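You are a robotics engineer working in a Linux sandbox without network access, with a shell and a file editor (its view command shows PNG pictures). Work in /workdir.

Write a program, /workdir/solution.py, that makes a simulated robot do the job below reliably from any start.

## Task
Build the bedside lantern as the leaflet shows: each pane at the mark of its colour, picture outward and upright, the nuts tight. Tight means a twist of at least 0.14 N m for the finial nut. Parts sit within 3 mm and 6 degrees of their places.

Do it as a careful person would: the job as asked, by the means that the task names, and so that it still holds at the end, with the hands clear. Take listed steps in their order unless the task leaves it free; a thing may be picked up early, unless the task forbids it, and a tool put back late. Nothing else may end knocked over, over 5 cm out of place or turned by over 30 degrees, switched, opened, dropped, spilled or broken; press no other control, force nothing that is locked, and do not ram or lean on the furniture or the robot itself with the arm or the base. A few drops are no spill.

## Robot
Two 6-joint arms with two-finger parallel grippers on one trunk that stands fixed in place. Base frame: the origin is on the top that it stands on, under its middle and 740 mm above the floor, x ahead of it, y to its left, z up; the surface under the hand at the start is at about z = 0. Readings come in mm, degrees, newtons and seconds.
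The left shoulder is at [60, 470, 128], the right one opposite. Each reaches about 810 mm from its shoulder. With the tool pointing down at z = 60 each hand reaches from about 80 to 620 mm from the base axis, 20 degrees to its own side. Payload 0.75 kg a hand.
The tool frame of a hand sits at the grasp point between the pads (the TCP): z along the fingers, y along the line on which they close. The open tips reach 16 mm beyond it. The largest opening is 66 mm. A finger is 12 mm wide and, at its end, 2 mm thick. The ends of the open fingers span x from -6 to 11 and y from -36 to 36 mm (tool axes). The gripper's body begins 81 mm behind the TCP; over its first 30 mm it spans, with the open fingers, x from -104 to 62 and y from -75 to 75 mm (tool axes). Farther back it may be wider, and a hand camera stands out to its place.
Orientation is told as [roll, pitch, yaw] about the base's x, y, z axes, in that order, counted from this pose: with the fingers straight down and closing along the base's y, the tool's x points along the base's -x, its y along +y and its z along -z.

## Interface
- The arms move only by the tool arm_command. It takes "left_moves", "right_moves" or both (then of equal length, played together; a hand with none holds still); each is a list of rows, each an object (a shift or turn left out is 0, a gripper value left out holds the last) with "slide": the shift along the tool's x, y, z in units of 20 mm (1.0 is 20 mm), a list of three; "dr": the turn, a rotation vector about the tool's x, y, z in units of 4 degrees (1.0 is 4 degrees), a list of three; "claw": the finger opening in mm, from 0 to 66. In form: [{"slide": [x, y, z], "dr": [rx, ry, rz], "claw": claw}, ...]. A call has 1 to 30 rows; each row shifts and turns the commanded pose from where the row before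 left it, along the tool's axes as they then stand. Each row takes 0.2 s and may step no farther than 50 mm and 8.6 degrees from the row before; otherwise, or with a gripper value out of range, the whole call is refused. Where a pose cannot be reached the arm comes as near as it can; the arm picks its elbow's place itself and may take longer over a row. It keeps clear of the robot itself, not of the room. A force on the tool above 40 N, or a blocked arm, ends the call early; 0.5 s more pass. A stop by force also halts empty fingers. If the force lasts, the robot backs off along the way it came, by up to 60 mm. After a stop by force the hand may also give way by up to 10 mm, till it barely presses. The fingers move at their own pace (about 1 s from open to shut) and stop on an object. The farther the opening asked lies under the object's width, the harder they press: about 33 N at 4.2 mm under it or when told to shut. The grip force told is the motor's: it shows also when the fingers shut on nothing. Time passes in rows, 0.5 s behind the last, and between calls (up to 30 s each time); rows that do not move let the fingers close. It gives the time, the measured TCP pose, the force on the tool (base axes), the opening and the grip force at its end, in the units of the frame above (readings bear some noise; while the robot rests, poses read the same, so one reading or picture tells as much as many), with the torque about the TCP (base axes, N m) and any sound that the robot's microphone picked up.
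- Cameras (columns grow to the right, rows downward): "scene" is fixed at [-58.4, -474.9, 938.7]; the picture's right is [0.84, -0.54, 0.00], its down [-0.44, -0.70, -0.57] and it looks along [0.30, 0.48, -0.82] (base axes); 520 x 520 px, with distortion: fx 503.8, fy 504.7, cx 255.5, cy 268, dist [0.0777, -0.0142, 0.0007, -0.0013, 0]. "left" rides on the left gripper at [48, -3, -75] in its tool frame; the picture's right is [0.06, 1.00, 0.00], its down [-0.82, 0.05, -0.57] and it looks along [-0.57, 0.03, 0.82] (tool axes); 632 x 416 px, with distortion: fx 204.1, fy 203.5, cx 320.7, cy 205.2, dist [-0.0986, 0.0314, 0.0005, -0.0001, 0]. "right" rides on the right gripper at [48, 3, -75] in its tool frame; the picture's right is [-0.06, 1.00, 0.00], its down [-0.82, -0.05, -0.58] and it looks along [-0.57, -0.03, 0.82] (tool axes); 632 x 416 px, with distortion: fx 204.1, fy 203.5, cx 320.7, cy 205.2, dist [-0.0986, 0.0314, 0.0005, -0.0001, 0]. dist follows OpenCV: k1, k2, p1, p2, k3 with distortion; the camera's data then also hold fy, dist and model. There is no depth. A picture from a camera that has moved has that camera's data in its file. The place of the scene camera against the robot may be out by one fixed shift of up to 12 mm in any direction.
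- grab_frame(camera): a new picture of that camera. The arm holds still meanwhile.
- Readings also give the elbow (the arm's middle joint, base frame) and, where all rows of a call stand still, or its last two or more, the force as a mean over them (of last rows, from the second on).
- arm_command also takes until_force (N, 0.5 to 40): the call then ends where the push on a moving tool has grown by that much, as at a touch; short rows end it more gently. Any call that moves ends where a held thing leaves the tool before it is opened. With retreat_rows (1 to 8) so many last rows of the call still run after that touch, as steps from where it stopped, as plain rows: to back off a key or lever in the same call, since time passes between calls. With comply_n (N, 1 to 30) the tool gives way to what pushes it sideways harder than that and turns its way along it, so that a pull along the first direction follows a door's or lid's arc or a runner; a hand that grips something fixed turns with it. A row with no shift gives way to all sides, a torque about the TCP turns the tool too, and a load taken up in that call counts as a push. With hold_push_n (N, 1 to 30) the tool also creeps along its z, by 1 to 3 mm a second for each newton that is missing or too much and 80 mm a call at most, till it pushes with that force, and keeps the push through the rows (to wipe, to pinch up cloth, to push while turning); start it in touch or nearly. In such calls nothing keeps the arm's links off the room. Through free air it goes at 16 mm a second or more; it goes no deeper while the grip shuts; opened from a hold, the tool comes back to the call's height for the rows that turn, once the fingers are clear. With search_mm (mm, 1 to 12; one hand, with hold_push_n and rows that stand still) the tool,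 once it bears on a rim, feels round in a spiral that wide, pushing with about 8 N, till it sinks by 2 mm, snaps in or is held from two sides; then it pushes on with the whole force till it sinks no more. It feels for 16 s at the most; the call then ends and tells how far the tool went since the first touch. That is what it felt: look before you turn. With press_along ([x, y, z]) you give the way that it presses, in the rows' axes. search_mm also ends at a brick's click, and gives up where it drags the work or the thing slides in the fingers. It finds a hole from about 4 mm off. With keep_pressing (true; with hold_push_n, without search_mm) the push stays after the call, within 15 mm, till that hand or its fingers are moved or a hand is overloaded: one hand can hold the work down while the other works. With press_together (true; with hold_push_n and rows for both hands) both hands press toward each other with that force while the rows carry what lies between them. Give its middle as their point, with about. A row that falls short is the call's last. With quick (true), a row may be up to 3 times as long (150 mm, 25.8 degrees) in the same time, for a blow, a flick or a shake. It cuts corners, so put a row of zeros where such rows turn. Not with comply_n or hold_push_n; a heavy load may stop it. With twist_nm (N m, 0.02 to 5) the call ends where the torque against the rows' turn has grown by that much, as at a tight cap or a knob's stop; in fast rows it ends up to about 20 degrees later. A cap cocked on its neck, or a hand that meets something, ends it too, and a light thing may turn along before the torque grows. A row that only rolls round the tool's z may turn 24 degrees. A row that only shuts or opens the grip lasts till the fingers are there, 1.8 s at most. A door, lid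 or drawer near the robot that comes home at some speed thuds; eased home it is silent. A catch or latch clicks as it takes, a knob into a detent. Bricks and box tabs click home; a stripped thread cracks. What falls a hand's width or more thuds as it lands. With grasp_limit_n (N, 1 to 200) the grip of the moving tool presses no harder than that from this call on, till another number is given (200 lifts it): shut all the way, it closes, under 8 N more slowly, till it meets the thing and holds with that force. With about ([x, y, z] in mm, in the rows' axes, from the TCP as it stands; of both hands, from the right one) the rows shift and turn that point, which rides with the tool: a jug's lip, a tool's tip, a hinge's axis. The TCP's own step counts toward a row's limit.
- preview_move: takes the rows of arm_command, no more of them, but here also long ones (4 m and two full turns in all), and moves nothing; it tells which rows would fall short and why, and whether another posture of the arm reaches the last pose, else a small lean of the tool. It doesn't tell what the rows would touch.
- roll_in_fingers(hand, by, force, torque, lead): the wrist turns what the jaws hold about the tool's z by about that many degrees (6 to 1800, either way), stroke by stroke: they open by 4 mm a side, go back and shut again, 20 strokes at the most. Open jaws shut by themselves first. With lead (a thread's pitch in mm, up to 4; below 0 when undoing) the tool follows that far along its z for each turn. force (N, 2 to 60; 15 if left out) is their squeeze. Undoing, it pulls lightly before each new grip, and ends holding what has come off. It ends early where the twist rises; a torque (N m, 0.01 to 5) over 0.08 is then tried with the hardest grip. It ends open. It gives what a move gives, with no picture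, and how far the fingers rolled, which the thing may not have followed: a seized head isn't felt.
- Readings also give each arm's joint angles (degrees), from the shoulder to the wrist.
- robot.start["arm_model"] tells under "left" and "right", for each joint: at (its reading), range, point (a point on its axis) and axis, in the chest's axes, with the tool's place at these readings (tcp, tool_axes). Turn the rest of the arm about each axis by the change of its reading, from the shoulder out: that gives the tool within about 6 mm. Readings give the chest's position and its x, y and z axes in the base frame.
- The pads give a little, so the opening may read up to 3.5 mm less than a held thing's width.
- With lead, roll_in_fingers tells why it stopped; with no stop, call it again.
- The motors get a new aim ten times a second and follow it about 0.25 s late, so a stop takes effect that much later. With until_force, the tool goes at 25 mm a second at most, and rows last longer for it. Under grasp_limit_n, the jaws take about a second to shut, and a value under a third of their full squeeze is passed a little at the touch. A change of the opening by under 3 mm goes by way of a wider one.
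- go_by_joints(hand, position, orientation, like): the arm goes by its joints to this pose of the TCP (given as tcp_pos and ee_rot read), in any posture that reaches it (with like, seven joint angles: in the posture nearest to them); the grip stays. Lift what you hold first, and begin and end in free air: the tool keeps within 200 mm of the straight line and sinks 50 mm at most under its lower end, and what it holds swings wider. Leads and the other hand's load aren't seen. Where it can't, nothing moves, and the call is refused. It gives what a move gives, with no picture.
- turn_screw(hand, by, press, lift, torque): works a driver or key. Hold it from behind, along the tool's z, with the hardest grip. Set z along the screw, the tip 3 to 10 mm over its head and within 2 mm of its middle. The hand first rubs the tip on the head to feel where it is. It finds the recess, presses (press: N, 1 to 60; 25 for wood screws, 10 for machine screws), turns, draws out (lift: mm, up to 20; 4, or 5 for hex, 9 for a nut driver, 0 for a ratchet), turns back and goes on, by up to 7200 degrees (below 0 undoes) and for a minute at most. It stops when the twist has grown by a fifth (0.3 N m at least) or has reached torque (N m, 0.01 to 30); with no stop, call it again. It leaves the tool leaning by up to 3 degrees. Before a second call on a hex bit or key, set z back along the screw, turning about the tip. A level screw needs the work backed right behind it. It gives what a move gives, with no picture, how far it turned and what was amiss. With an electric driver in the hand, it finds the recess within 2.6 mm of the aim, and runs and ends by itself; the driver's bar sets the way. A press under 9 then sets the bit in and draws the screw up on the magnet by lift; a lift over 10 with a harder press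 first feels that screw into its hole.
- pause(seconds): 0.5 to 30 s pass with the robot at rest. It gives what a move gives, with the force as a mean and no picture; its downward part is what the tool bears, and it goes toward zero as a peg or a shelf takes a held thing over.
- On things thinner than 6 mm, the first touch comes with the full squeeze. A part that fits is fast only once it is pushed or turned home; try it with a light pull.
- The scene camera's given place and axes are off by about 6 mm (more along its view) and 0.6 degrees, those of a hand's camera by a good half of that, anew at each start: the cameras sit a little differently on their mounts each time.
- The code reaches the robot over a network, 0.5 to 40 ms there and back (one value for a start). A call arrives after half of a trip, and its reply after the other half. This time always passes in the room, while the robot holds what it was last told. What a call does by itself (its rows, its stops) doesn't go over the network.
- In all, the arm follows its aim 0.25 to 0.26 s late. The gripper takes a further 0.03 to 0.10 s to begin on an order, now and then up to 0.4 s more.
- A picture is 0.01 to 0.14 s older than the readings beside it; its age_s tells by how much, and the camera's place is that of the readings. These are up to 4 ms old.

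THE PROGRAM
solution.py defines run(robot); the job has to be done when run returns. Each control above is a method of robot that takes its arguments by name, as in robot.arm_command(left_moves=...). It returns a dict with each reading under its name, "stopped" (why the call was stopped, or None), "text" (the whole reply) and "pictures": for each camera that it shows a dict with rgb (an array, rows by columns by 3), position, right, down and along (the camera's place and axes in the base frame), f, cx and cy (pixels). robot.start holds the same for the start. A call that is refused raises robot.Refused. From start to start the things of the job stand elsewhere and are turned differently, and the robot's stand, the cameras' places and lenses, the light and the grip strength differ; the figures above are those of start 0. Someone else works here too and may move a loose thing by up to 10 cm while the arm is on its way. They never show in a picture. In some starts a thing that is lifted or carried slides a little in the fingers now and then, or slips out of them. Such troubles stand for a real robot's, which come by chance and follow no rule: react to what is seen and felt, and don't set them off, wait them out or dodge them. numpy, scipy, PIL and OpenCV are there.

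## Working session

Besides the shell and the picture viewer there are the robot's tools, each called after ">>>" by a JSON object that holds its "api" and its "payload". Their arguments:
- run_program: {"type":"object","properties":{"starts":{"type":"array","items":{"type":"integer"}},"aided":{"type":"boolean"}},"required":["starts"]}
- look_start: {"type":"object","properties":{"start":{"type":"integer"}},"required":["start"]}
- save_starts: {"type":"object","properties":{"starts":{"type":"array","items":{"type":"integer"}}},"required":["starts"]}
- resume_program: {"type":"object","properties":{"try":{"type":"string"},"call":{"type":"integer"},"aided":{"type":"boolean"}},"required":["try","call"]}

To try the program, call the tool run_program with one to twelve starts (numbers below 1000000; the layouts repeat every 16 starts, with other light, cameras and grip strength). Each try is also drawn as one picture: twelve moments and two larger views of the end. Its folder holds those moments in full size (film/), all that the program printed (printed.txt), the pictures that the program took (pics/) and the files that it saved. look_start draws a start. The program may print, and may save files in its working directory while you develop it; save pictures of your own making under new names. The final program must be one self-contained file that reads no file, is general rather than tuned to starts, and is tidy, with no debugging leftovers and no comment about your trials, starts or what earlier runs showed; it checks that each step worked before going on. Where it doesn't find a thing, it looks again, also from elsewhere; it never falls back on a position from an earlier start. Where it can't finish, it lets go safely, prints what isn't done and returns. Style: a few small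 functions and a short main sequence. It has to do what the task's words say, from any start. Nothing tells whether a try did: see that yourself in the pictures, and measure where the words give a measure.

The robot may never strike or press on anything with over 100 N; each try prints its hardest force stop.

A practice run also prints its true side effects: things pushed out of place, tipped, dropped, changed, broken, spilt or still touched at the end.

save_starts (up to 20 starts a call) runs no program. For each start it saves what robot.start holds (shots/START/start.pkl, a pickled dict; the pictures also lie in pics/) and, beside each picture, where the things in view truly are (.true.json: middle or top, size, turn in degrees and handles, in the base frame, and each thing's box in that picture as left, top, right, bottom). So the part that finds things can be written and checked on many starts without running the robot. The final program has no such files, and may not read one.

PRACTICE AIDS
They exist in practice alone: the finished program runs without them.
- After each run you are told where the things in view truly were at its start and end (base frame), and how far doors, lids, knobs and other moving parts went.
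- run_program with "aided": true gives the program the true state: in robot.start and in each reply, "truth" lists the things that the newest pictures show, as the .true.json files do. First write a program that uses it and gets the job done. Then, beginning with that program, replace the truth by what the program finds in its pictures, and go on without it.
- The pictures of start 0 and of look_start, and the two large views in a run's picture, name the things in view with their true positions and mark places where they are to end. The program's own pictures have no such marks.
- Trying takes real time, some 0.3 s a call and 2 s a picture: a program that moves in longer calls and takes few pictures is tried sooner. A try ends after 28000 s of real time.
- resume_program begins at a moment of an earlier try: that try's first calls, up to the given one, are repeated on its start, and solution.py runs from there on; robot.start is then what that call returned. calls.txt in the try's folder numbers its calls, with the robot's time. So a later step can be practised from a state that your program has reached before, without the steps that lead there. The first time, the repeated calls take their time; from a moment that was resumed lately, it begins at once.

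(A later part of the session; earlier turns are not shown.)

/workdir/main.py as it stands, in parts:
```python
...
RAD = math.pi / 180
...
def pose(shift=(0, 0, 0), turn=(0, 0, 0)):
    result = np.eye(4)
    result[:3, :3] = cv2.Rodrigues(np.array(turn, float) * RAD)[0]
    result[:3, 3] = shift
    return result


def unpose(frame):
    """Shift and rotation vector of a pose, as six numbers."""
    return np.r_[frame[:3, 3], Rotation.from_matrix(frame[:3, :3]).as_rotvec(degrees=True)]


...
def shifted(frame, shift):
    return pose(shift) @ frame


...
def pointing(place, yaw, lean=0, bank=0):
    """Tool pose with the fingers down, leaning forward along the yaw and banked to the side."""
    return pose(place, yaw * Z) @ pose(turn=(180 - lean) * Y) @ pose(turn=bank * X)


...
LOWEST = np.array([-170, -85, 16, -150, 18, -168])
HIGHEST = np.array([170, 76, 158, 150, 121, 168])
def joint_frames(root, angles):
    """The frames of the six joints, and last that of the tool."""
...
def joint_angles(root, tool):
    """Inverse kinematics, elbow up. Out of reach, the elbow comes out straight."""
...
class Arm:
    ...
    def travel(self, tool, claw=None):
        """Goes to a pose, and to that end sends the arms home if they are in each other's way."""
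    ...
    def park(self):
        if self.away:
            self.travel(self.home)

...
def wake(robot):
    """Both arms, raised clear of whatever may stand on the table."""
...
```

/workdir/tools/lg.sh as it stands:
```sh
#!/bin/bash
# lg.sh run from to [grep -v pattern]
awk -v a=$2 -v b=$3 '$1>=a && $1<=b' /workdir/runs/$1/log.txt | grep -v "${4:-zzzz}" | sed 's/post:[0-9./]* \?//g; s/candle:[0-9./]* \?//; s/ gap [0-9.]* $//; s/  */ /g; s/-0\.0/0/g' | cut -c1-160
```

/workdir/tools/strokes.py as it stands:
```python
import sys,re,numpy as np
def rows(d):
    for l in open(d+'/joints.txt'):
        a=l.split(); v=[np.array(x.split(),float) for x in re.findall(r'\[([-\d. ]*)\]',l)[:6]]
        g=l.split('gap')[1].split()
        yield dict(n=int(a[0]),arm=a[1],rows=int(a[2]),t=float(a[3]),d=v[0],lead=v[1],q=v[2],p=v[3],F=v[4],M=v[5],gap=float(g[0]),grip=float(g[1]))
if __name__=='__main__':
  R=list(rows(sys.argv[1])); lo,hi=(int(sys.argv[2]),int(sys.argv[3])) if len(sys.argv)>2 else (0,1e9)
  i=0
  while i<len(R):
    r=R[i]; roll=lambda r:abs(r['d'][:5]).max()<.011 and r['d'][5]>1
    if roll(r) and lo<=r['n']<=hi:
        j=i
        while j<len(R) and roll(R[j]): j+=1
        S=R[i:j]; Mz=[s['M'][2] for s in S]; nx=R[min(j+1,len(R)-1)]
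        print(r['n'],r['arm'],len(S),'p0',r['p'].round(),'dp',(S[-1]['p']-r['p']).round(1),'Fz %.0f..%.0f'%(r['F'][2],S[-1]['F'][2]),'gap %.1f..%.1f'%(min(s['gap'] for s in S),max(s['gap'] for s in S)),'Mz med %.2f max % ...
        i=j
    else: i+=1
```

```bash
cd /workdir; grep -E "VARIANT|NEW_STROKE|THREAD|TIGHTEN|MISHAP|PLAN nut|DONE nut|INSPECT" runs/041_start97/log.txt | awk '$1<1965' | grep -v "INSPECT \(candle\|roof\)" | cut -c1-190 | sed 's/\[55.0 55.0.*\] true/true/; s/NEW_STROKE/NS/' | tail -48
```

```text
1251 NS l t 1233.7 gap 18.7 [316.1 118.0 179.5] ecc [0.4 -0.1 11.4] lean [0.2 -0.4] rod [316.4 117.5] yaw -1.8 [55.0 -55.0 146.6 0.0 0.0 105.0] true[312 113 167]y-82.0t0 d[-4 -5 -1]
1268 NS l t 1248.0 gap 18.6 [316.5 117.9 177.7] ecc [0.1 0.3 9.7] lean [0.3 -0.0] rod [316.3 117.5] yaw -1.9 [55.0 -55.0 146.5 0.0 0.0 105.0] true[312 113 167]y-85.0t0 d[-4 -5 -1]
1283 NS l t 1260.6 gap 18.6 [316.5 116.7 178.3] ecc [-0.8 -0.2 10.4] lean [-0.0 -0.4] rod [316.4 117.5] yaw -1.9 [55.0 -55.0 146.5 0.0 0.0 105.0] true[312 113 167]y-85.0t0 d[-4 -5 -1
1296 NS l t 1271.8 gap 18.6 [316.5 117.1 178.6] ecc [-0.3 -0.0 10.8] lean [-0.9 0.1] rod [316.3 117.4] yaw -1.8 [55.0 -55.0 146.3 0.0 0.0 105.0] true[312 113 167]y-87.0t0 d[-4 -4 -1]
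1296 MISHAP in tighten a nut turns without getting tight
1306 INSPECT base True [263.2 173.3 9.0] tilt 0 true[259 170 86]y-92.0t0 d[-4 -4 -0]
1312 INSPECT nut True [316.1 116.2 154.9] tilt 0 true[312 113 167]y-87.0t0 d[-4 -3 0]
1312 PLAN nut [316 116 155] left lean -0.0 effort [0, 32] to [316 117 160] last 0.6 s
1323 VARIANT 7 1.3
1336 NS l t 1324.1 gap 18.6 [316.2 119.3 176.1] ecc [1.8 0.0 8.1] lean [-0.2 -0.4] rod [316.8 117.6] yaw -1.8 [55.0 -55.0 146.9 0.0 0.0 120.0] true[312 113 167]y-87.0t0 d[-5 -5 -1]
1362 NS l t 1345.2 gap 19.1 [306.6 117.4 173.1] ecc [-0.2 -7.4 7.5] lean [-0.2 0.3] rod [313.2 120.7] yaw 2.5 [55.0 -55.0 146.7 0.0 0.0 120.0] true[305 93 168]y-82.0t8 d[-8 -27 2]
1371 TIGHTEN l t 1352.1 gap 18.8 [310.6 119.6 172.3] [55.0 -55.0 146.0 0.0 0.0 120.0] true[305 93 168]y-82.0t8 d[-8 -27 3]
1375 DONE nut t 1356.8 cpu 136 base [254.0 176.2 8.7 1.2 0.7 2.5]
1381 INSPECT nut True [358.0 -131.6 10.1] tilt 0 true[352 -135 21]y90.0t0 d[-6 -3 -1]
1381 PLAN nut [358 -132 10] right lean -0.0 effort [0, 0] to [120 -40 1] STOP 4.1 s
1422 INSPECT nut True [120.9 -40.0 1.0] tilt 0 true[116 -42 12]y-146.0t0 d[-5 -2 -1]
1422 PLAN nut [121 -40 1] left lean -0.0 effort [0, 34] to [203 116 159] last 0.8 s
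1475 THREAD True rise 3.4 F [0 -0 14]
1475 VARIANT 13 1.3
1487 NS l t 1479.3 gap 18.6 [198.8 116.3 178.2] ecc [2.2 0.2 6.7] lean [0.1 -0.1] rod [198.8 114.1] yaw 2.4 [-55.0 -55.0 150.4 0.0 0.0 90.0] true[194 111 171]y69.0t0 d[-5 -3 -1]
1498 NS l t 1494.0 gap 17.9 [195.6 116.9 176.6] ecc [1.6 0.1 5.8] lean [-0.9 -0.4] rod [195.6 115.5] yaw 0.8 [-55.0 -55.0 149.7 0.0 0.0 90.0] true[190 112 170]y113.0t0 d[-6 -3 -1]
1511 NS l t 1510.5 gap 18.1 [195.6 117.4 176.1] ecc [1.7 0.1 6.1] lean [0.2 0.2] rod [195.6 115.7] yaw 0.8 [-55.0 -55.0 148.9 0.0 0.0 90.0] true[190 112 170]y156.0t0 d[-6 -4 0]
1521 NS l t 1524.4 gap 18.6 [192.2 119.1 176.0] ecc [2.5 0.1 6.8] lean [-0.7 -0.1] rod [192.3 116.8] yaw -0.8 [-55.0 -55.0 148.1 0.0 0.0 90.0] true[186 113 169]y-158.0t0 d[-6 -4 -0]
1553 NS l t 1553.1 gap 18.6 [189.7 118.9 176.8] ecc [0.6 0.2 8.4] lean [0.4 0.1] rod [189.5 118.3] yaw -1.8 [-55.0 -55.0 147.3 0.0 0.0 90.0] true[184 115 168]y-114.0t0 d[-6 -3 -0]
1587 NS l t 1583.2 gap 18.6 [189.3 120.1 177.8] ecc [1.5 0.0 10.1] lean [0.3 -0.0] rod [189.4 118.6] yaw -1.9 [-55.0 -55.0 146.6 0.0 0.0 90.0] true[184 115 168]y-68.0t0 d[-5 -4 0]
1625 NS l t 1616.1 gap 18.7 [187.6 121.3 175.3] ecc [1.5 0.2 8.1] lean [-0.7 0.2] rod [187.5 120.0] yaw -2.7 [-55.0 -55.0 146.0 0.0 0.0 90.0] true[182 116 167]y-11.0t0 d[-5 -4 -0]
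1641 NS l t 1629.7 gap 18.6 [187.0 120.5 176.3] ecc [1.1 0.0 9.2] lean [0.2 0.1] rod [187.1 119.5] yaw -2.8 [-55.0 -55.0 146.0 0.0 0.0 90.0] true[181 116 167]y-13.0t0 d[-6 -3 -0]
1651 TIGHTEN l t 1637.1 gap 18.1 [189.2 121.3 172.8] [-55.0 -55.0 146.0 0.0 0.0 90.0] true[181 116 167]y-13.0t0 d[-6 -3 -0]
1655 DONE nut t 1642.5 cpu 149 base [244.5 172.2 9.2 0.2 0.1 -2.8]
1661 INSPECT nut True [412.7 -112.8 9.1] tilt 0 true[407 -116 21]y10.0t0 d[-6 -3 -0]
1661 PLAN nut [413 -113 9] right lean -0.0 effort [0, 0] to [120 -40 1] STOP 6.4 s
1708 INSPECT nut True [120.0 -35.9 -0.2] tilt 0 true[115 -38 12]y131.0t0 d[-5 -2 0]
1708 PLAN nut [120 -36 -0] left lean -0.0 effort [0, 34] to [302 224 160] last 0.7 s
1759 THREAD True rise 5.1 F [-1 1 13]
1759 VARIANT 19 1.3
1772 NS l t 1773.3 gap 18.1 [300.8 224.1 176.5] ecc [1.4 0.4 5.3] lean [-0.6 -0.8] rod [301.1 222.7] yaw -3.0 true[297 219 171]y1.0t0 d[-4 -4 -0]
1782 NS l t 1787.5 gap 18.1 [300.8 224.2 175.5] ecc [1.6 -0.1 5.2] lean [0.3 0.1] rod [301.6 222.8] yaw -3.1 true[297 220 170]y45.0t0 d[-5 -3 -0]
1795 NS l t 1804.4 gap 18.7 [301.2 224.1 176.1] ecc [0.9 0.6 6.6] lean [0.5 0.1] rod [301.0 222.9] yaw -3.0 true[297 220 170]y91.0t0 d[-4 -3 0]
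1807 NS l t 1821.0 gap 18.6 [300.6 224.7 177.0] ecc [1.5 0.1 8.2] lean [0.0 0.1] rod [301.1 223.4] yaw -3.0 true[297 220 169]y137.0t0 d[-4 -3 0]
1842 NS l t 1852.0 gap 18.1 [300.1 225.0 179.9] ecc [1.2 0.3 11.8] lean [0.7 0.1] rod [300.3 223.7] yaw -2.7 true[296 221 168]y-178.0t0 d[-4 -3 -0]
1875 NS l t 1881.4 gap 18.5 [299.4 226.5 175.5] ecc [1.9 0.6 8.2] lean [-0.0 0.2] rod [299.7 224.5] yaw -2.3 true[296 221 168]y-132.0t0 d[-4 -4 1]
1894 NS l t 1898.0 gap 19.0 [299.8 226.6 178.0] ecc [0.5 0.1 11.0] lean [0.2 -0.2] rod [300.0 226.0] yaw -1.7 true[296 223 167]y128.0t0 d[-4 -3 0]
1907 NS l t 1909.4 gap 19.1 [299.3 227.9 175.4] ecc [1.6 0.2 8.5] lean [0.0 0.2] rod [299.9 226.4] yaw -1.7 true[296 223 167]y123.0t0 d[-4 -3 0]
1920 NS l t 1920.3 gap 18.9 [299.5 227.4 178.6] ecc [1.1 0.3 11.6] lean [-0.7 0.2] rod [299.6 226.3] yaw -1.7 true[296 223 167]y109.0t0 d[-4 -3 0]
1936 NS l t 1934.3 gap 18.8 [299.4 227.9 176.6] ecc [1.1 0.6 9.7] lean [0.5 -0.1] rod [299.5 226.6] yaw -1.6 true[296 223 167]y88.0t0 d[-4 -4 0]
1950 NS l t 1946.1 gap 19.0 [299.3 227.7 178.0] ecc [1.3 0.4 11.1] lean [-0.1 -0.5] rod [299.5 226.5] yaw -1.6 true[296 223 167]y82.0t0 d[-4 -3 0]
1963 NS l t 1957.5 gap 19.1 [299.3 228.1 176.3] ecc [1.7 0.4 9.4] lean [0.1 0.2] rod [299.6 226.4] yaw -1.7 true[296 223 167]y79.0t0 d[-4 -3 0]
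1963 MISHAP in tighten a nut turns without getting tight
```

```bash
cd /workdir; cat > tools/st.sh <<'EOF'
#!/bin/bash
# st.sh run from to : rolls with torque, gap and height
awk -v a=$2 -v b=$3 '$1>=a && $1<=b' /workdir/runs/$1/joints.txt | tr -d '[]' | awk '{ if ($11>=4.9 && $6==0 ) printf "%s:%s/%s/%s/%s ", $25,$37,$39,$29,$33; else if ($11<-20) printf "\n%s ", $1 }'; echo
EOF
chmod +x tools/st.sh; echo "q6:Mz/gap/z/Fz"; tools/st.sh 041_start97 1795 1963; cat /tmp/fin.py | head -30
```

```text
q6:Mz/gap/z/Fz
159:0.04/18.0/173.5/22 
1801 -146:-0.04/17.9/173.6/17 -131:-0.03/17.9/173.6/18 -116:-0.02/17.9/173.4/16 -101:-0.02/17.9/173.4/16 -86:-0.01/17.9/173.5/16 -71:-0.05/17.9/173.5/14 -56:-0.04/17.9/173.4/16 -41:0.01/17.9/173.4/16 -26:-0.04/17.9/173.2/15 -11:0.01/17.9/173.2/15 4:-0.01/17.9/173.5/16 19:-0.01/17.9/173.4/15 34:0.00/17.9/173.3/18 49:-0.03/17.9/172.9/18 64:-0.03/17.9/173.0/16 79:0.01/17.9/173.0/18 95:0.03/17.9/172.7/17 109:0.04/17.9/172.7/18 124:0.01/17.9/172.9/21 139:0.00/17.9/172.7/18 154:0.01/17.9/172.8/21 
1836 -146:-0.07/18.3/174.3/16 -131:0.02/18.1/173.3/14 -116:0.00/17.9/173.3/14 -101:0.03/17.9/173.3/14 -86:-0.01/17.9/173.2/15 -71:-0.05/17.9/173.3/14 -56:-0.01/17.9/173.2/13 -41:-0.04/17.9/173.2/13 -26:-0.01/17.9/172.8/12 -11:-0.06/17.9/172.8/13 4:0.01/17.9/172.7/12 19:-0.03/17.9/172.7/17 35:0.00/17.9/172.7/13 49:0.00/17.9/172.7/13 64:0.00/17.8/172.7/16 79:-0.02/17.8/172.6/15 95:0.00/17.8/172.5/17 109:0.04/17.8/172.6/17 125:0.01/17.8/172.5/16 140:0.00/17.8/172.4/14 154:0.04/17.8/172.3/18 
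1871 -146:-0.03/18.0/172.6/16 -131:-0.02/17.9/172.4/16 -115:-0.07/17.9/172.4/16 -101:-0.03/17.9/172.5/17 -86:0.01/17.9/172.5/15 -71:-0.01/17.9/172.5/15 -56:-0.01/17.9/172.0/13 
1889 -146:-0.01/18.1/171.9/15 -145:-0.07/19.0/172.1/18 -146:0.07/18.1/172.2/15 -146:-0.01/17.9/172.2/13 -146:-0.05/18.0/171.9/14 
import sys,glob; sys.path[:0]=['/workdir','/workdir/tools']
from strokes import *
for d in sorted(glob.glob(f'runs/{sys.argv[1]}_start*')):
    R=list(rows(d)); ends=[int(l.split()[0]) for l in open(d+'/log.txt') if ' TIGHTEN ' in l]
    for e in ends:
        S=[r for r in R if r['n']<=e][-9:]
        print(d[14:],e,S[-1]['arm'],'z%.0f'%S[-1]['p'][2],'gap',S[-1]['gap'],'F%.0f'%S[-1]['grip'],*['%d'%round(100*r['M'][2]) if r['d'][5]>1 and abs(r['d'][:5]).max()<.011 else '.' for r in S])
```

```bash
cd /workdir; ls runs/041_start97 | grep -v "^[ot][0-9]" | head -40; grep -i -n "nut" runs/041_start97/*.txt | grep -v "log.txt\|main_copy\|joints" | head -20
```

```text
calls.txt
film
film.png
joints.txt
log.txt
main_copy.txt
pics
printed.txt
replies.pkl
s00.pkl
s01.pkl
s02.pkl
s03.pkl
s04.pkl
s05.pkl
s06.pkl
s07.pkl
s08.pkl
s09.pkl
s10.pkl
s11.pkl
s12.pkl
solution.py
runs/041_start97/printed.txt:1:Trying again: a nut turns without getting tight.
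runs/041_start97/printed.txt:2:Trying again: a nut turns without getting tight.
runs/041_start97/printed.txt:3:Trying again: a nut turns without getting tight.
runs/041_start97/printed.txt:4:Trying again: a nut turns without getting tight.
runs/041_start97/printed.txt:5:Trying again: the nut is not between the fingers.
runs/041_start97/printed.txt:6:Trying again: a nut turns without getting tight.
runs/041_start97/printed.txt:7:Trying again: a nut turns without getting tight.
runs/041_start97/printed.txt:8:Trying again: the nut is not between the fingers.
runs/041_start97/printed.txt:9:Trying again: the nut is not between the fingers.
runs/041_start97/printed.txt:10:Stopped: the nut could not be mounted. Not done: nuts, roof.
```

```bash
cd /workdir; cat tools/strokes.py | head -30; ls runs/041_start97/pics | wc -l; ls runs/041_start97/pics | sed -n '200,206p'; ls runs/041_start97/o*.jpg | awk -F'o' '{print $NF}' | tr '\n' ' ' | cut -c1-1500
```

```text
import sys,re,numpy as np
def rows(d):
    for l in open(d+'/joints.txt'):
        a=l.split(); v=[np.array(x.split(),float) for x in re.findall(r'\[([-\d. ]*)\]',l)[:6]]
        g=l.split('gap')[1].split()
        yield dict(n=int(a[0]),arm=a[1],rows=int(a[2]),t=float(a[3]),d=v[0],lead=v[1],q=v[2],p=v[3],F=v[4],M=v[5],gap=float(g[0]),grip=float(g[1]))
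if __name__=='__main__':
  R=list(rows(sys.argv[1])); lo,hi=(int(sys.argv[2]),int(sys.argv[3])) if len(sys.argv)>2 else (0,1e9)
  i=0
  while i<len(R):
    r=R[i]; roll=lambda r:abs(r['d'][:5]).max()<.011 and r['d'][5]>1
    if roll(r) and lo<=r['n']<=hi:
        j=i
        while j<len(R) and roll(R[j]): j+=1
        S=R[i:j]; Mz=[s['M'][2] for s in S]; nx=R[min(j+1,len(R)-1)]
        print(r['n'],r['arm'],len(S),'p0',r['p'].round(),'dp',(S[-1]['p']-r['p']).round(1),'Fz %.0f..%.0f'%(r['F'][2],S[-1]['F'][2]),'gap %.1f..%.1f'%(min(s['gap'] for s in S),max(s['gap'] for s in S)),'Mz med %.2f max %.2f'%(np.median(Mz),max(Mz)),'last',*Mz[-4:],'back',(nx['p']-S[-1]['p']).round())
        i=j
    else: i+=1
1104
1465_right.png
1466_left.json
1466_left.png
1471_right.json
1471_right.png
1472_left.json
1472_left.png
0056r.jpg 0058r.jpg 0061r.jpg 0072l.jpg 0072r.jpg 0075l.jpg 0075r.jpg 0077l.jpg 0077r.jpg 0082l.jpg 0082r.jpg 0098l.jpg 0098r.jpg 0100l.jpg 0100r.jpg 0110r.jpg 0113l.jpg 0116l.jpg 0123l.jpg 0123r.jpg 0126l.jpg 0126r.jpg 0130l.jpg 0130r.jpg 0132l.jpg 0132r.jpg 0137l.jpg 0137r.jpg 0153l.jpg 0153r.jpg 0155l.jpg 0155r.jpg 0159l.jpg 0159r.jpg 0161l.jpg 0161r.jpg 0166l.jpg 0166r.jpg 0177l.jpg 0177r.jpg 0179l.jpg 0179r.jpg 0182l.jpg 0184l.jpg 0186l.jpg 0188l.jpg 0190l.jpg 0192l.jpg 0194l.jpg 0196l.jpg 0198l.jpg 0204l.jpg 0207l.jpg 0218l.jpg 0218r.jpg 0222l.jpg 0222r.jpg 0224l.jpg 0224r.jpg 0229l.jpg 0229r.jpg 0239l.jpg 0239r.jpg 0241l.jpg 0241r.jpg 0244l.jpg 0244r.jpg 0246l.jpg 0246r.jpg 0258l.jpg 0258r.jpg 0260l.jpg 0260r.jpg 0267l.jpg 0270l.jpg 0278l.jpg 0278r.jpg 0282l.jpg 0282r.jpg 0284l.jpg 0284r.jpg 0289l.jpg 0289r.jpg 0304l.jpg 0304r.jpg 0306l.jpg 0306r.jpg 0309l.jpg 0309r.jpg 0311l.jpg 0311r.jpg 0323l.jpg 0323r.jpg 0325l.jpg 0325r.jpg 0332l.jpg 0335l.jpg 0345l.jpg 0345r.jpg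 0349l.jpg 0349r.jpg 0351l.jpg 0351r.jpg 0356l.jpg 0356r.jpg 0364l.jpg 0364r.jpg 0366l.jpg 0366r.jpg 0369l.jpg 0369r.jpg 0371l.jpg 0371r.jpg 0382l.jpg 0382r.jpg 0384l.jpg 0384r.jpg 0391l.jpg 0394l.jpg 0402l.jpg 0402r.jpg 0406l.jpg 0406r.jpg 0408l.jpg 0408r.jpg 0413l.jpg 0413r.jpg 0425l.jpg 0425r.jpg 0427l.jpg 0427r.jpg 0430l.jpg 0430r.jpg 0432l.jpg 0432r.jpg 0444l.jpg 0444r.jpg 0446l.jpg 0446r.jpg 0453l.jpg 0456l.jpg 0465l.jpg 0465r.jpg 0469l.jpg 0469r.jpg 0471l.jpg 0471r.jpg 0476l.jpg 0476r.jpg 0485l.jpg 
```

```bash
cd /workdir; ls runs/041_start97/pics | grep -E "^(19[0-9][0-9]|20[0-4][0-9])_left.png" | tr '\n' ' '; python3 - <<'EOF'
import cv2,glob,numpy as np
fs=sorted(glob.glob('runs/041_start97/pics/20[0-4]*_left.png'))[:4]+sorted(glob.glob('runs/041_start97/pics/19[7-9]*_left.png'))[-4:]
ims=[cv2.resize(cv2.imread(f)[130:290,240:400],None,fx=2.5,fy=2.5,interpolation=cv2.INTER_CUBIC) for f in fs]
while len(ims)<8: ims.append(0*ims[0])
cv2.imwrite('/tmp/a.png',np.vstack([np.hstack(ims[:4]),np.hstack(ims[4:8])]))
EOF
python3 - <<'EOF'
import sys; sys.path[:0]=['/workdir/tools']
from strokes import *
R=[r for r in rows('/workdir/runs/041_start97') if 1860<=r['n']<=1963]
for r in R:
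    if abs(r['d'][:5]).max()<.011 and r['d'][5]>1: print('%d:%d/%.1f/%.1f/%d'%(r['q'][5],round(100*r['M'][2]),r['gap'],r['p'][2],r['F'][2]),end=' ')
    elif r['d'][5]<-10: print('\n',r['n'],end=' ')
EOF
```

```text
1904_left.png 1939_left.png 1957_left.png 1971_left.png 1984_left.png 1997_left.png 2013_left.png 2027_left.png 2038_left.png 2040_left.png 2042_left.png 2044_left.png 2046_left.png 2048_left.png 64:0/17.8/172.7/16 79:-2/17.8/172.6/15 95:0/17.8/172.5/17 109:4/17.8/172.6/17 125:1/17.8/172.5/16 140:0/17.8/172.4/14 154:4/17.8/172.3/18 159:0/17.8/172.2/16 
 1871 -146:-3/18.0/172.6/16 -131:-2/17.9/172.4/16 -115:-7/17.9/172.4/16 -101:-3/17.9/172.5/17 -86:1/17.9/172.5/15 -71:-1/17.9/172.5/15 -56:-1/17.9/172.0/13 
 1889 -146:-1/18.1/171.9/15 
 1902 -145:-7/19.0/172.1/18 
 1915 -146:7/18.1/172.2/15 
 1928 -146:-1/17.9/172.2/13 
 1944 -146:-5/18.0/171.9/14 
 1958 
```

View /tmp/a.png

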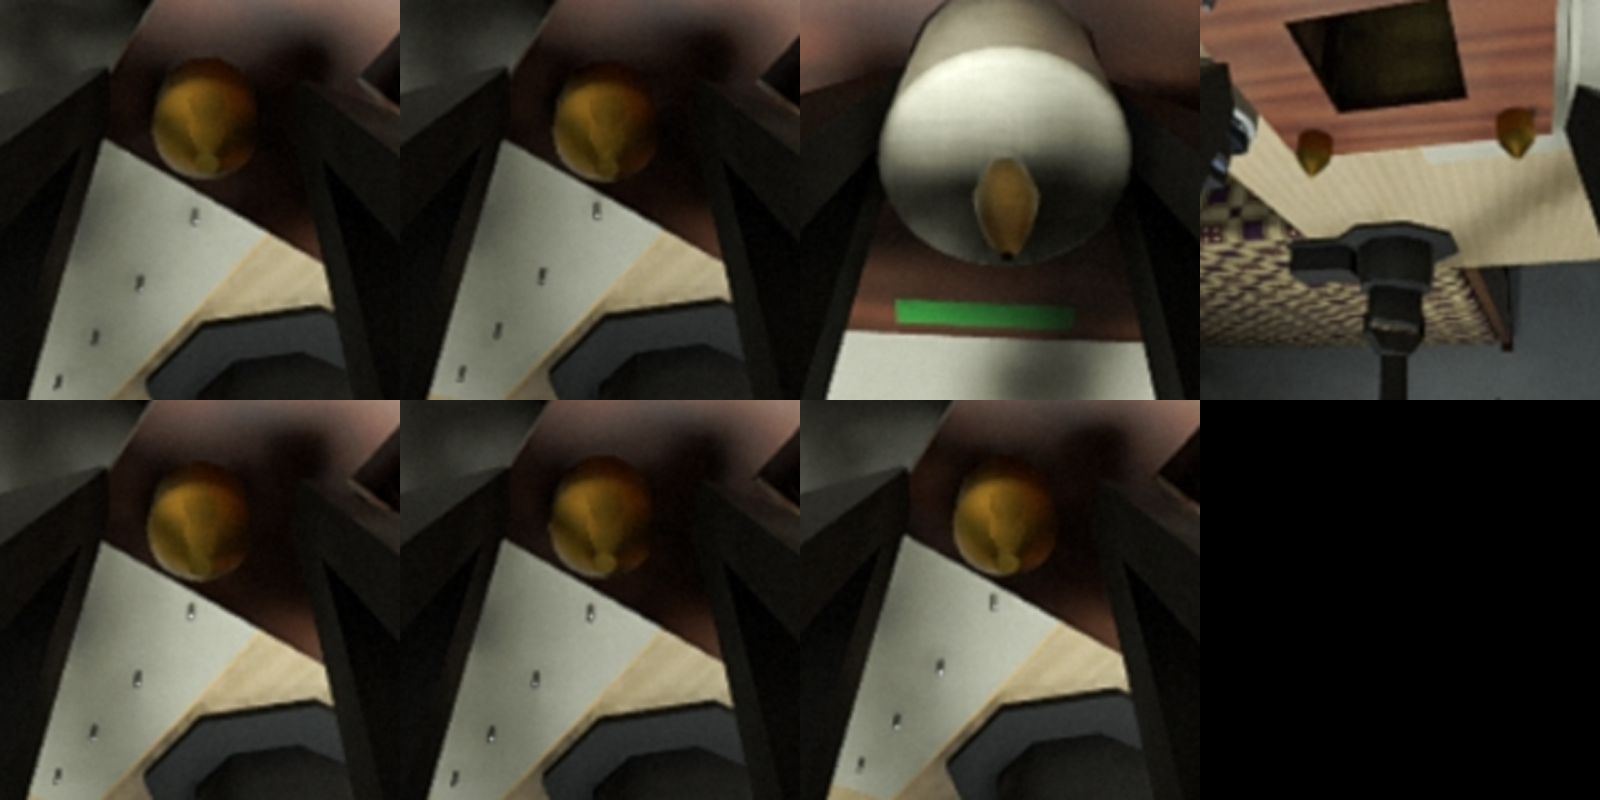

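```bash
cd /workdir; cat > /tmp/var.py <<'EOF'
import sys,glob,re; sys.path[:0]=['/workdir/tools']
from strokes import *
import collections
S=collections.defaultdict(list)
for d in sorted(glob.glob(f'/workdir/runs/{sys.argv[1]}_start*')):
    R=list(rows(d)); v=None; prev=None; n0=None; out=[]
    for l in open(d+'/log.txt'):
        a=l.split()
        if len(a)<2: continue
        if a[1]=='VARIANT': v=(a[2],a[3]); prev=None; n0=int(a[0]); k=0; mv=0; mx=0; first=None
        elif a[1]=='NEW_STROKE':
            rod=np.array(re.search(r'rod \[(.*?)\]',l)[1].split(),float); yaw=float(re.search(r'yaw (\S+)',l)[1]); k+=1
            if prev is not None and k<=7:
                S[v].append((np.linalg.norm(rod-prev[0]),abs(yaw-prev[1]))); 
            if first is None: first=(rod,yaw)
            prev=(rod,yaw)
        elif v and (a[1]=='TIGHTEN' or 'MISHAP in tighten' in l):
            rr=[r for r in R if n0<r['n']<=int(a[0]) and abs(r['d'][:5]).max()<.011 and r['d'][5]>1]
            if rr and prev: print(d[23:],n0,v,rr[0]['arm'],'grip %.0f'%np.median([r['grip'] for r in rr]),'strokes',k,'drift %.0f mm %.0f deg'%(np.linalg.norm(prev[0]-first[0]),prev[1]-first[1]),'Fz %.0f'%np.median([r['F'][2] for r in rr]),'zmin %.1f'%min(r['p'][2] for r in rr),'OK' if a[1]=='TIGHTEN' else 'FAIL',*['%d'%round(100*r['M'][2]) for r in rr[-7:]],'gap',*[r['gap'] for r in rr[-4:]])
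            v=None
for v,x in S.items(): x=np.array(x); print(v,len(x),'mean',x.mean(0).round(2),'med',np.median(x,0).round(2),'p90',np.percentile(x,90,0).round(1))
EOF
python3 /tmp/var.py 041 | tr -d "'(),"
```

```text
100 971 13 1.3 r grip 30 strokes 6 drift 22 mm -8 deg Fz 11 zmin 171.3 OK 9 10 12 18 22 24 25 gap 18.0 18.0 18.0 18.0
100 1215 19 1.3 l grip 30 strokes 5 drift 2 mm -1 deg Fz 19 zmin 172.7 OK 22 15 17 19 20 23 27 gap 18.0 18.0 18.0 18.0
100 1370 13 0 r grip 30 strokes 6 drift 3 mm 1 deg Fz 11 zmin 174.3 OK 2 7 7 20 17 23 23 gap 18.0 18.0 18.0 18.4
100 1667 7 1.3 l grip 30 strokes 7 drift 14 mm 4 deg Fz 3 zmin 173.1 OK 7 6 12 18 20 25 25 gap 18.0 18.0 18.0 18.0
102 1004 7 1.3 l grip 33 strokes 6 drift 18 mm 2 deg Fz 4 zmin 175.9 OK 3 10 13 16 24 23 29 gap 18.1 18.1 18.1 18.1
102 1211 13 1.3 r grip 33 strokes 6 drift 1 mm -0 deg Fz 10 zmin 174.9 OK 6 5 14 14 21 25 32 gap 18.1 18.1 18.1 18.1
102 1426 19 1.3 r grip 33 strokes 6 drift 1 mm 0 deg Fz 16 zmin 175.6 OK 11 15 13 15 19 28 30 gap 18.1 18.1 18.1 18.1
102 1764 13 0 l grip 33 strokes 6 drift 0 mm 0 deg Fz 10 zmin 174.7 OK 2 2 7 18 25 26 35 gap 18.1 18.1 18.1 18.1
104 905 7 1.3 r grip 32 strokes 6 drift 2 mm 0 deg Fz 3 zmin 175.8 OK 10 12 13 17 21 29 27 gap 18.2 18.2 18.2 18.2
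104 1142 13 1.3 l grip 32 strokes 6 drift 2 mm 0 deg Fz 9 zmin 173.4 OK 8 13 14 16 23 24 32 gap 18.2 18.2 18.2 18.2
104 1362 19 1.3 l grip 32 strokes 6 drift 1 mm -0 deg Fz 17 zmin 173.4 OK 11 16 16 18 19 23 25 gap 18.2 18.2 18.2 18.2
104 1555 13 0 r grip 32 strokes 6 drift 0 mm 0 deg Fz 10 zmin 175.4 OK 4 2 12 14 19 23 26 gap 18.2 18.2 18.2 18.2
105 884 13 0 r grip 26 strokes 6 drift 5 mm 2 deg Fz 11 zmin 172.9 OK 1 5 11 15 20 21 25 gap 17.7 17.7 17.7 17.7
105 1149 7 1.3 l grip 26 strokes 6 drift 6 mm 3 deg Fz 5 zmin 173.6 OK 6 5 10 21 25 24 22 gap 18.2 18.4 18.4 18.9
105 1346 13 1.3 r grip 26 strokes 7 drift 4 mm 1 deg Fz 10 zmin 172.9 OK 9 5 15 16 18 24 22 gap 18.2 18.2 18.4 18.6
105 1641 19 1.3 l grip 26 strokes 7 drift 2 mm -1 deg Fz 17 zmin 173.8 OK 14 6 1 6 31 33 26 gap 17.9 17.9 17.9 18.4
107 913 19 1.3 r grip 24 strokes 6 drift 2 mm 1 deg Fz 17 zmin 173.0 OK 6 3 10 15 20 16 31 gap 17.7 17.7 17.7 17.7
107 1161 13 0 l grip 24 strokes 9 drift 11 mm 5 deg Fz 9 zmin 172.9 OK 15 16 16 20 22 23 22 gap 18.4 18.4 18.7 19.0
107 1397 7 1.3 r grip 24 strokes 6 drift 2 mm -1 deg Fz 4 zmin 176.6 OK 16 14 15 20 20 23 22 gap 18.4 18.4 18.7 18.7
107 1643 13 1.3 l grip 24 strokes 12 drift 3 mm -1 deg Fz 8 zmin 173.1 FAIL 12 19 0 16 -1 6 6 gap 18.0 19.0 19.0 18.7
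107 1894 19 1.3 l grip 24 strokes 12 drift 1 mm -1 deg Fz 14 zmin 172.8 FAIL 12 13 18 17 16 14 14 gap 19.0 19.0 19.0 19.0
107 2066 13 0 l grip 24 strokes 12 drift 25 mm -8 deg Fz 9 zmin 172.9 FAIL 9 20 25 14 15 6 -7 gap 19.0 18.7 18.4 7.1
109 1104 7 1.3 r grip 29 strokes 6 drift 1 mm 0 deg Fz 7 zmin 172.8 OK 2 6 7 18 20 23 30 gap 17.9 17.9 17.9 17.9
109 1400 13 1.3 l grip 29 strokes 6 drift 2 mm 0 deg Fz 9 zmin 172.9 OK 4 3 9 17 24 23 29 gap 17.9 17.9 17.9 17.9
109 1701 19 1.3 r grip 29 strokes 6 drift 6 mm 6 deg Fz 16 zmin 171.1 OK 6 16 14 17 19 28 23 gap 18.2 18.2 18.2 18.2
109 1987 13 0 l grip 29 strokes 6 drift 5 mm -5 deg Fz 12 zmin 171.3 OK 3 4 3 19 20 26 37 gap 17.7 17.7 17.7 17.7
97 869 19 1.3 l grip 21 strokes 12 drift 2 mm 0 deg Fz 14 zmin 172.6 FAIL 3 5 1 1 -1 5 -1 gap 19.1 17.9 18.0 18.9
97 1093 13 0 l grip 21 strokes 12 drift 5 mm -2 deg Fz 8 zmin 172.7 FAIL 12 8 3 -2 10 5 32 gap 18.6 19.2 19.0 18.1
97 1323 7 1.3 l grip 21 strokes 2 drift 5 mm 4 deg Fz 4 zmin 171.8 OK 35 16 6 20 41 33 26 gap 18.1 18.1 18.4 18.8
97 1475 13 1.3 l grip 21 strokes 8 drift 13 mm -5 deg Fz 11 zmin 172.1 OK 9 7 -4 6 23 31 31 gap 18.6 18.0 17.9 18.1
97 1759 19 1.3 l grip 21 strokes 12 drift 4 mm 1 deg Fz 16 zmin 171.9 FAIL -1 -1 -1 -7 7 -1 -5 gap 19.0 18.1 17.9 18.0
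97 1992 13 0 l grip 21 strokes 12 drift 2 mm 0 deg Fz 6 zmin 171.2 FAIL 4 14 22 7 5 9 0 gap 19.0 19.1 18.1 19.0
97 2194 7 1.3 l grip 21 strokes 1 drift 0 mm 0 deg Fz 4 zmin 173.0 FAIL 27 16 12 18 10 12 1 gap 18.6 18.0 17.7 16.7
97 2265 13 1.3 l grip 21 strokes 12 drift 34 mm -14 deg Fz 7 zmin 171.2 FAIL 24 -3 7 6 8 8 8 gap 13.9 18.3 19.2 18.9
97 2485 19 1.3 l grip 21 strokes 12 drift 0 mm -0 deg Fz 15 zmin 171.3 FAIL 23 23 26 27 18 24 24 gap 18.1 18.0 18.1 18.0
97 2671 13 0 l grip 21 strokes 1 drift 0 mm 0 deg Fz 6 zmin 171.5 FAIL 25 21 13 12 17 -2 3 gap 17.7 17.2 15.0 0.0
97 2740 7 1.3 l grip 21 strokes 1 drift 0 mm 0 deg Fz 4 zmin 172.3 FAIL 26 23 19 13 12 -8 -1 gap 18.3 18.0 14.8 0.0
13 1.3 44 mean [1.86 0.7 ] med [0.47 0.2 ] p90 [6.9 2.2]
19 1.3 54 mean [0.57 0.3 ] med [0.41 0.1 ] p90 [1.3 0.6]
13 0 49 mean [1.05 0.39] med [0.6 0.2] p90 [2.3 0.7]
7 1.3 32 mean [1.69 0.59] med [0.7 0.3] p90 [4.7 1.4]
```

```bash
cd /workdir; for d in runs/040_start* runs/041_start*; do grep -m2 "out of reach" $d/joints.txt | sed 's/ d \[[^]]*\]//; s/ F \[[^]]*\] M \[[^]]*\]//; s/ hand out of reach, approached as far as the arm can//' | sed "s|^|${d:5} |" | cut -c1-260; done; echo; awk '$2=="r" && $1>=770 && $1<=796' runs/041_start103/joints.txt | cut -c1-200 | tail -4;  awk '$1>=825 && $1<=850' runs/041_start103/joints.txt | sed 's/ d \[[^]]*\]//; s/ F \[[^]]*\] M \[[^]]*\]//; s/ hand out of reach, approached as far as the arm can//' | cut -c1-220 | head -12
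```

```text
041_start103 772 r 3 763.4 lead [0.63 3.51 1.59 -0.18 -5.06 0.55] q [51 -19 142 -1 58 -39] p [153.0 -351.8 56.6] gap 36.0 0.0 right: row 1 (row 1: the arm would meet the robot's body; short by 3.0 mm and 0.0 degrees)
041_start103 773 r 4 764.2 lead [0.61 8.36 4.61 -0.17 -12.90 0.52] q [51 -19 142 -1 58 -39] p [152.9 -351.8 56.5] gap 36.0 0.0 right: row 1 (row 1: the arm would meet the robot's body; short by 4.0 mm and 0.0 degrees)
041_start106 597 l 4 590.9 lead [0.00 -7.64 19.14 0.81 -11.39 3.44] q [-56 53 9 -17 108 -138] p [315.4 -7.2 269.4] gap 1.9 24.1 left: row 2 (row 2: joint 3 at its end (1 is at the shoulder); short by 11.0 mm and 0.0 degrees)
041_start106 599 l 5 592.3 lead [-0.03 -14.15 38.53 1.54 -23.48 7.10] q [-56 52 9 -17 108 -138] p [314.4 -4.8 272.8] gap 1.9 23.5 left: row 1 (row 1: joint 3 at its end (1 is at the shoulder); short by 4.0 mm and 0.0 degrees)
041_start108 63 l 3 133.7 lead [-0.11 1.60 0.70 4.83 -2.19 -5.29] q [-102 16 117 43 22 43] p [34.9 72.4 49.8] gap 54.0 0.1 left: row 2 (row 2: the arm would meet the robot's body; short by 7.0 mm and 0.0 degrees)
041_start108 65 l 3 135.1 lead [-0.13 4.44 1.76 11.99 -5.13 -12.78] q [-102 16 117 42 22 44] p [34.0 73.4 48.6] gap 54.0 0.1 left: row 1 (row 1: the arm would meet the robot's body; short by 5.0 mm and 0.0 degrees)
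041_start96 529 l 3 516.1 lead [-0.14 -5.18 10.95 0.18 -6.80 0.08] q [-67 53 9 -1 116 124] p [260.0 -11.1 249.8] gap 2.1 22.2 left: row 2 (row 2: joint 3, 5 at its end (1 is at the shoulder); short by 6.0 mm and 0.0 degrees)
041_start96 530 l 3 516.9 lead [-0.19 -10.48 23.67 0.27 -14.59 0.39] q [-67 54 8 -1 116 124] p [260.8 -12.0 246.5] gap 2.1 21.9 left: row 1 (row 1: joint 3, 5 at its end (1 is at the shoulder); short by 5.0 mm and 0.0 degrees)

789 r 17 792.8 d [-2.61 -4.53 7.10 0.18 -1.48 86.46] lead [-0.22 -5.82 22.06 0.55 -16.71 -0.26] q [49 -21 103 -2 100 48] p [181.8 -332.1 259.8] F [2 2 4] M [-0.13 0.18 0.01] gap 66.0 0.1
791 r 18 797.1 d [5.92 0.04 -0.03 -0.14 -0.22 -94.42] lead [0.84 -5.81 22.17 0.54 -16.74 0.08] q [54 -21 103 -2 100 -47] p [170.4 -321.0 260.4] F [2 3 3] M [-0.18 0.14 -0.03] gap 66.0 0.0
793 r 12 800.2 d [-2.91 11.96 3.09 -0.04 -9.55 47.48] lead [0.29 -1.26 20.06 0.49 -19.46 0.52] q [51 -14 108 -2 93 0] p [189.3 -310.5 207.2] F [3 3 2] M [-0.16 0.03 0.03] gap 66.0 0.1
796 r 9 811.6 d [0.48 -7.53 10.80 -0.14 -8.62 -24.72] lead [0.67 0.02 19.52 0.52 -20.13 0.19] q [51 -23 119 -2 85 -24] p [172.3 -331.6 178.8] F [2 3 2] M [-0.13 0.09 -0.01] gap 36.0 0.0
825 r 3 872.6 lead [2.62 -0.18 -0.69 4.87 -1.75 -6.86] q [41 -60 158 158 23 45] p [211.2 -304.4 281.7] gap 36.0 0.0
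826 r 3 873.8 lead [2.80 -0.15 -0.75 6.63 -1.99 -8.81] q [42 -61 155 153 18 50] p [210.4 -303.0 297.4] gap 36.0 0.1
827 l 11 876.7 lead [0.42 -0.25 -1.26 -0.49 0.46 0.33] q [-47 19 68 -27 85 76] p [284.9 96.1 261.5] gap 66.0 0.0
829 l 17 880.9 lead [0.20 -1.55 -0.43 0.20 0.36 0.24] q [-95 19 70 30 85 -73] p [125.5 44.9 260.1] gap 66.0 0.0
831 l 10 883.6 lead [0.40 -0.10 -1.55 -0.24 0.78 0.49] q [-71 26 49 2 96 2] p [215.3 44.5 288.6] gap 66.0 0.0
834 r 28 892.7 lead [0.16 -0.16 -0.76 -0.13 0.15 -0.22] q [48 -26 125 -1 83 48] p [163.7 -350.9 159.9] gap 66.0 0.2
836 r 15 896.4 lead [-0.10 -0.13 -0.37 0.11 -0.03 -0.22] q [55 -26 125 -2 83 -46] p [152.3 -339.6 160.2] gap 66.0 0.1
838 r 9 898.8 lead [-0.38 -0.15 -0.16 0.22 -0.16 -0.06] q [52 -15 128 -2 73 1] p [168.7 -331.2 107.0] gap 66.0 0.0
840 l 12 908.2 lead [1.20 -0.22 -0.62 -0.17 0.62 0.97] q [-62 -27 103 2 106 1] p [132.6 343.9 277.5] gap 66.0 0.0
841 r 7 910.2 lead [-0.03 -0.32 -0.10 0.09 -0.24 -0.70] q [52 -22 139 -2 65 -36] p [151.6 -351.5 79.2] gap 36.0 0.1
843 r 3 911.4 lead [-0.02 0.03 -0.16 -0.16 -0.18 -0.55] q [52 -20 141 -2 61 -37] p [152.2 -350.6 64.9] gap 36.0 0.1
844 r 2 912.4 lead [0.05 -0.07 0.02 -0.31 -0.31 0.01] q [52 -18 142 -2 58 -37] p [152.8 -350.2 55.4] gap 36.0 0.1
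```

```bash
cd /workdir; cat > /tmp/basel.py <<'EOF'
import sys,glob,re; sys.path[:0]=['/workdir/tools']
from strokes import *
for d in sorted(glob.glob('/workdir/runs/04[01]_start*')):
    R=list(rows(d)); out=[]
    for arm in 'lr':
        m=np.array([r['M'][2] for r in R if r['arm']==arm and abs(r['d'][:5]).max()<.011 and 14<r['d'][5]<16 and 17<r['gap']<20])
        if len(m)>20: out.append('%s n%d med %.3f sd %.3f'%(arm,len(m),np.median(m),1.48*np.median(abs(m-np.median(m)))))
    print(d[14:],*out)
EOF
python3 /tmp/basel.py; grep -h "STOPPED" runs/04[01]*/log.txt | cut -d' ' -f2- | sort | uniq -c; tools/lg.sh 041_start102 0 99999 | grep -B6 -A6 "STOPPED" | cut -c1-150 | head -30
```

```text
040_start1 l n242 med 0.040 sd 0.030
040_start10 l n118 med 0.030 sd 0.015 r n142 med 0.030 sd 0.015
040_start12
040_start13 l n60 med 0.030 sd 0.015 r n164 med 0.030 sd 0.015
040_start14 r n158 med 0.030 sd 0.030
040_start15 r n244 med 0.030 sd 0.030
040_start2 l n87 med 0.030 sd 0.015 r n140 med 0.020 sd 0.030
040_start3 l n120 med 0.030 sd 0.015 r n125 med 0.030 sd 0.030
040_start4 r n99 med 0.040 sd 0.030
040_start5 l n141 med 0.030 sd 0.030 r n164 med 0.030 sd 0.022
040_start7 r n82 med 0.030 sd 0.030
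040_start8 r n48 med 0.035 sd 0.022
041_start100 l n79 med 0.030 sd 0.030 r n140 med 0.030 sd 0.030
041_start102 l n142 med 0.030 sd 0.030 r n199 med 0.020 sd 0.030
041_start103
041_start104 l n119 med 0.030 sd 0.015 r n118 med 0.030 sd 0.030
041_start105 l n126 med 0.030 sd 0.015 r n184 med 0.020 sd 0.015
041_start106
041_start107 l n180 med 0.030 sd 0.030 r n142 med 0.030 sd 0.015
041_start108
041_start109 l n122 med 0.030 sd 0.015 r n162 med 0.030 sd 0.030
041_start110
041_start96
041_start97 l n295 med 0.030 sd 0.059
      9 STOPPED left stopped in row 1 (left hand): the held thing left the tool; the commanded pose is now the measured one
      1 STOPPED left stopped in row 11 (left hand): the held thing left the tool; the commanded pose is now the measured one
      1 STOPPED left stopped in row 13 (left hand): the held thing left the tool; the commanded pose is now the measured one
      1 STOPPED left stopped in row 2 (left hand): the arm was blocked (hand on something outside); the commanded pose is now the measured one
      1 STOPPED left stopped in row 2 (left hand): the held thing left the tool; the commanded pose is now the measured one
      1 STOPPED left stopped in row 30 (left hand): the arm was blocked; the commanded pose is now the measured one
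      1 STOPPED left stopped in row 5 (left hand): the held thing left the tool; the commanded pose is now the measured one
      3 STOPPED left stopped in row 8 (left hand): the arm was blocked; the commanded pose is now the measured one
      3 STOPPED left stopped in row 9 (left hand): the arm was blocked; the commanded pose is now the measured one
      1 STOPPED left stopped in row 9 (left hand): the held thing left the tool; the commanded pose is now the measured one
      1 STOPPED right stopped in row 1 (right hand): the force on the tool passed its limit at 40 N (the readings are from after the stop); the commanded pose is now the measured one
      1 STOPPED right stopped in row 1 (right hand): the force on the tool passed its limit at 48 N (the readings are from after the stop); the commanded pose is now the measured one
      1 STOPPED right stopped in row 1 (right hand): the held thing left the tool; the commanded pose is now the measured one
      1 STOPPED right stopped in row 10 (right hand): the held thing left the tool; the commanded pose is now the measured one
      1 STOPPED right stopped in row 12 (right hand): the held thing left the tool; the commanded pose is now the measured one
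      1 STOPPED right stopped in row 3 (right hand): the held thing left the tool; the commanded pose is now the measured one
      2 STOPPED right stopped in row 4 (right hand): the held thing left the tool; the commanded pose is now the measured one
      1 STOPPED right stopped in row 5 (right hand): the arm was blocked; the commanded pose is now the measured one
      1 STOPPED right stopped in row 6 (right hand): the held thing left the tool; the commanded pose is now the measured one
1945 steer 1 moves, left [-0.2 -0.5 0.2 0.2 -0.4 0.2]
1946 TAKE_HOLD r t 1940.0 gap 12.6 [215.1 -302.5 57.1] [0.0 0.0 -0.3 0.0 0.3 0] true[214 -298 31]y95.0t0 d[-1 5 -2]
1948 along 30.0 at [-0.9 0.2 29.1] [-0.3 -0.4 -0.4] F [1 0 -6]
1950 look r roof:0.71/0.4
1950 look l
1950 CHECK_HOLD r t 1942.1 gap 12.6 [214.1 -301.3 86.0] [-0.1 0.2 -0.6 -0.1 0.4 0.1] true[213 -298 60]y95.0t0 d[-1 3 -2]
1951 STOPPED right stopped in row 12 (right hand): the held thing left the tool; the commanded pose is now the measured one
1951 MISHAP in set_down the right arm was stopped on its way
1955 RELEASE r t 1950.4 gap 28.1 [279.8 -82.5 291.7] [214.8 -301.9 10.9 -0.5 0 -85.5] true[213 -298 60]y95.0t0 d[-2 4 27]
1955 BACK_OFF r t 1950.4 gap 28.1 [279.8 -82.5 291.7] [214.8 -301.9 10.9 -0.5 0 -85.5] true[213 -298 60]y95.0t0 d[-2 4 27]
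1958 go_by_joints right None clock 1954.2
1963 look l base:0.82/0.6
1963 look l base:0.87/0.5
```

```bash
cd /workdir; cp solution.py /tmp/solution_dev.py; cat > solution.py <<'EOF'
import sys,re,pickle
sys.path[:0]=['/workdir']
from main import *
def run(robot):
    arms=wake(robot); out=[]
    rng=np.random.default_rng(1)
    for a in arms: a.park()
    def rows(poses):
        r=[]
        for p,q in zip(poses,poses[1:]):
            s=unpose(inv(p)@q); r.append({"slide":list(s[:3]/20),"dr":list(s[3:]/4)})
        return r
    for a in arms:
        a.other.park(); a.travel(pointing((260,250*a.side,280),-50*a.side))
        n=0
        while n<110:
            foot=n%2==0
            c=a.root[:3,3]*(1,1,0) if foot else np.zeros(3)
            az=rng.uniform(-100,10)*a.side if foot else rng.uniform(-40,130)*a.side
            d=np.array([math.cos(az*RAD),math.sin(az*RAD),0]); z=rng.uniform(15,60) if rng.random()<.7 else rng.uniform(60,250)
            R=pointing((0,0,0),rng.uniform(0,360),rng.choice([0,0,20,40,70,90]))@pose(turn=rng.choice([0,180,0,180,90,270])*Z)
            P=[shifted(R,c+d*r+z*Z) for r in np.linspace(260,20,25)]
            Q=np.array([joint_angles(a.root,p) for p in P]); ok=np.all((Q>=LOWEST)&(Q<=HIGHEST),1)
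            if not ok[:12].all(): continue
            way=[joint_frames(a.root,q)[-1] for q in np.linspace(a.aim,Q[0],6)]
            n+=1
            try: r=robot.preview_move(**{a.name+'_moves':rows(way+P[1:])})
            except robot.Refused as e: print('refused',e); continue
            out.append((a.name,foot,P,r['text']))
            if n<3: print(r['text'][:600])
    pickle.dump(out,open('prev.pkl','wb'))
EOF
```

```text
(no output)
```

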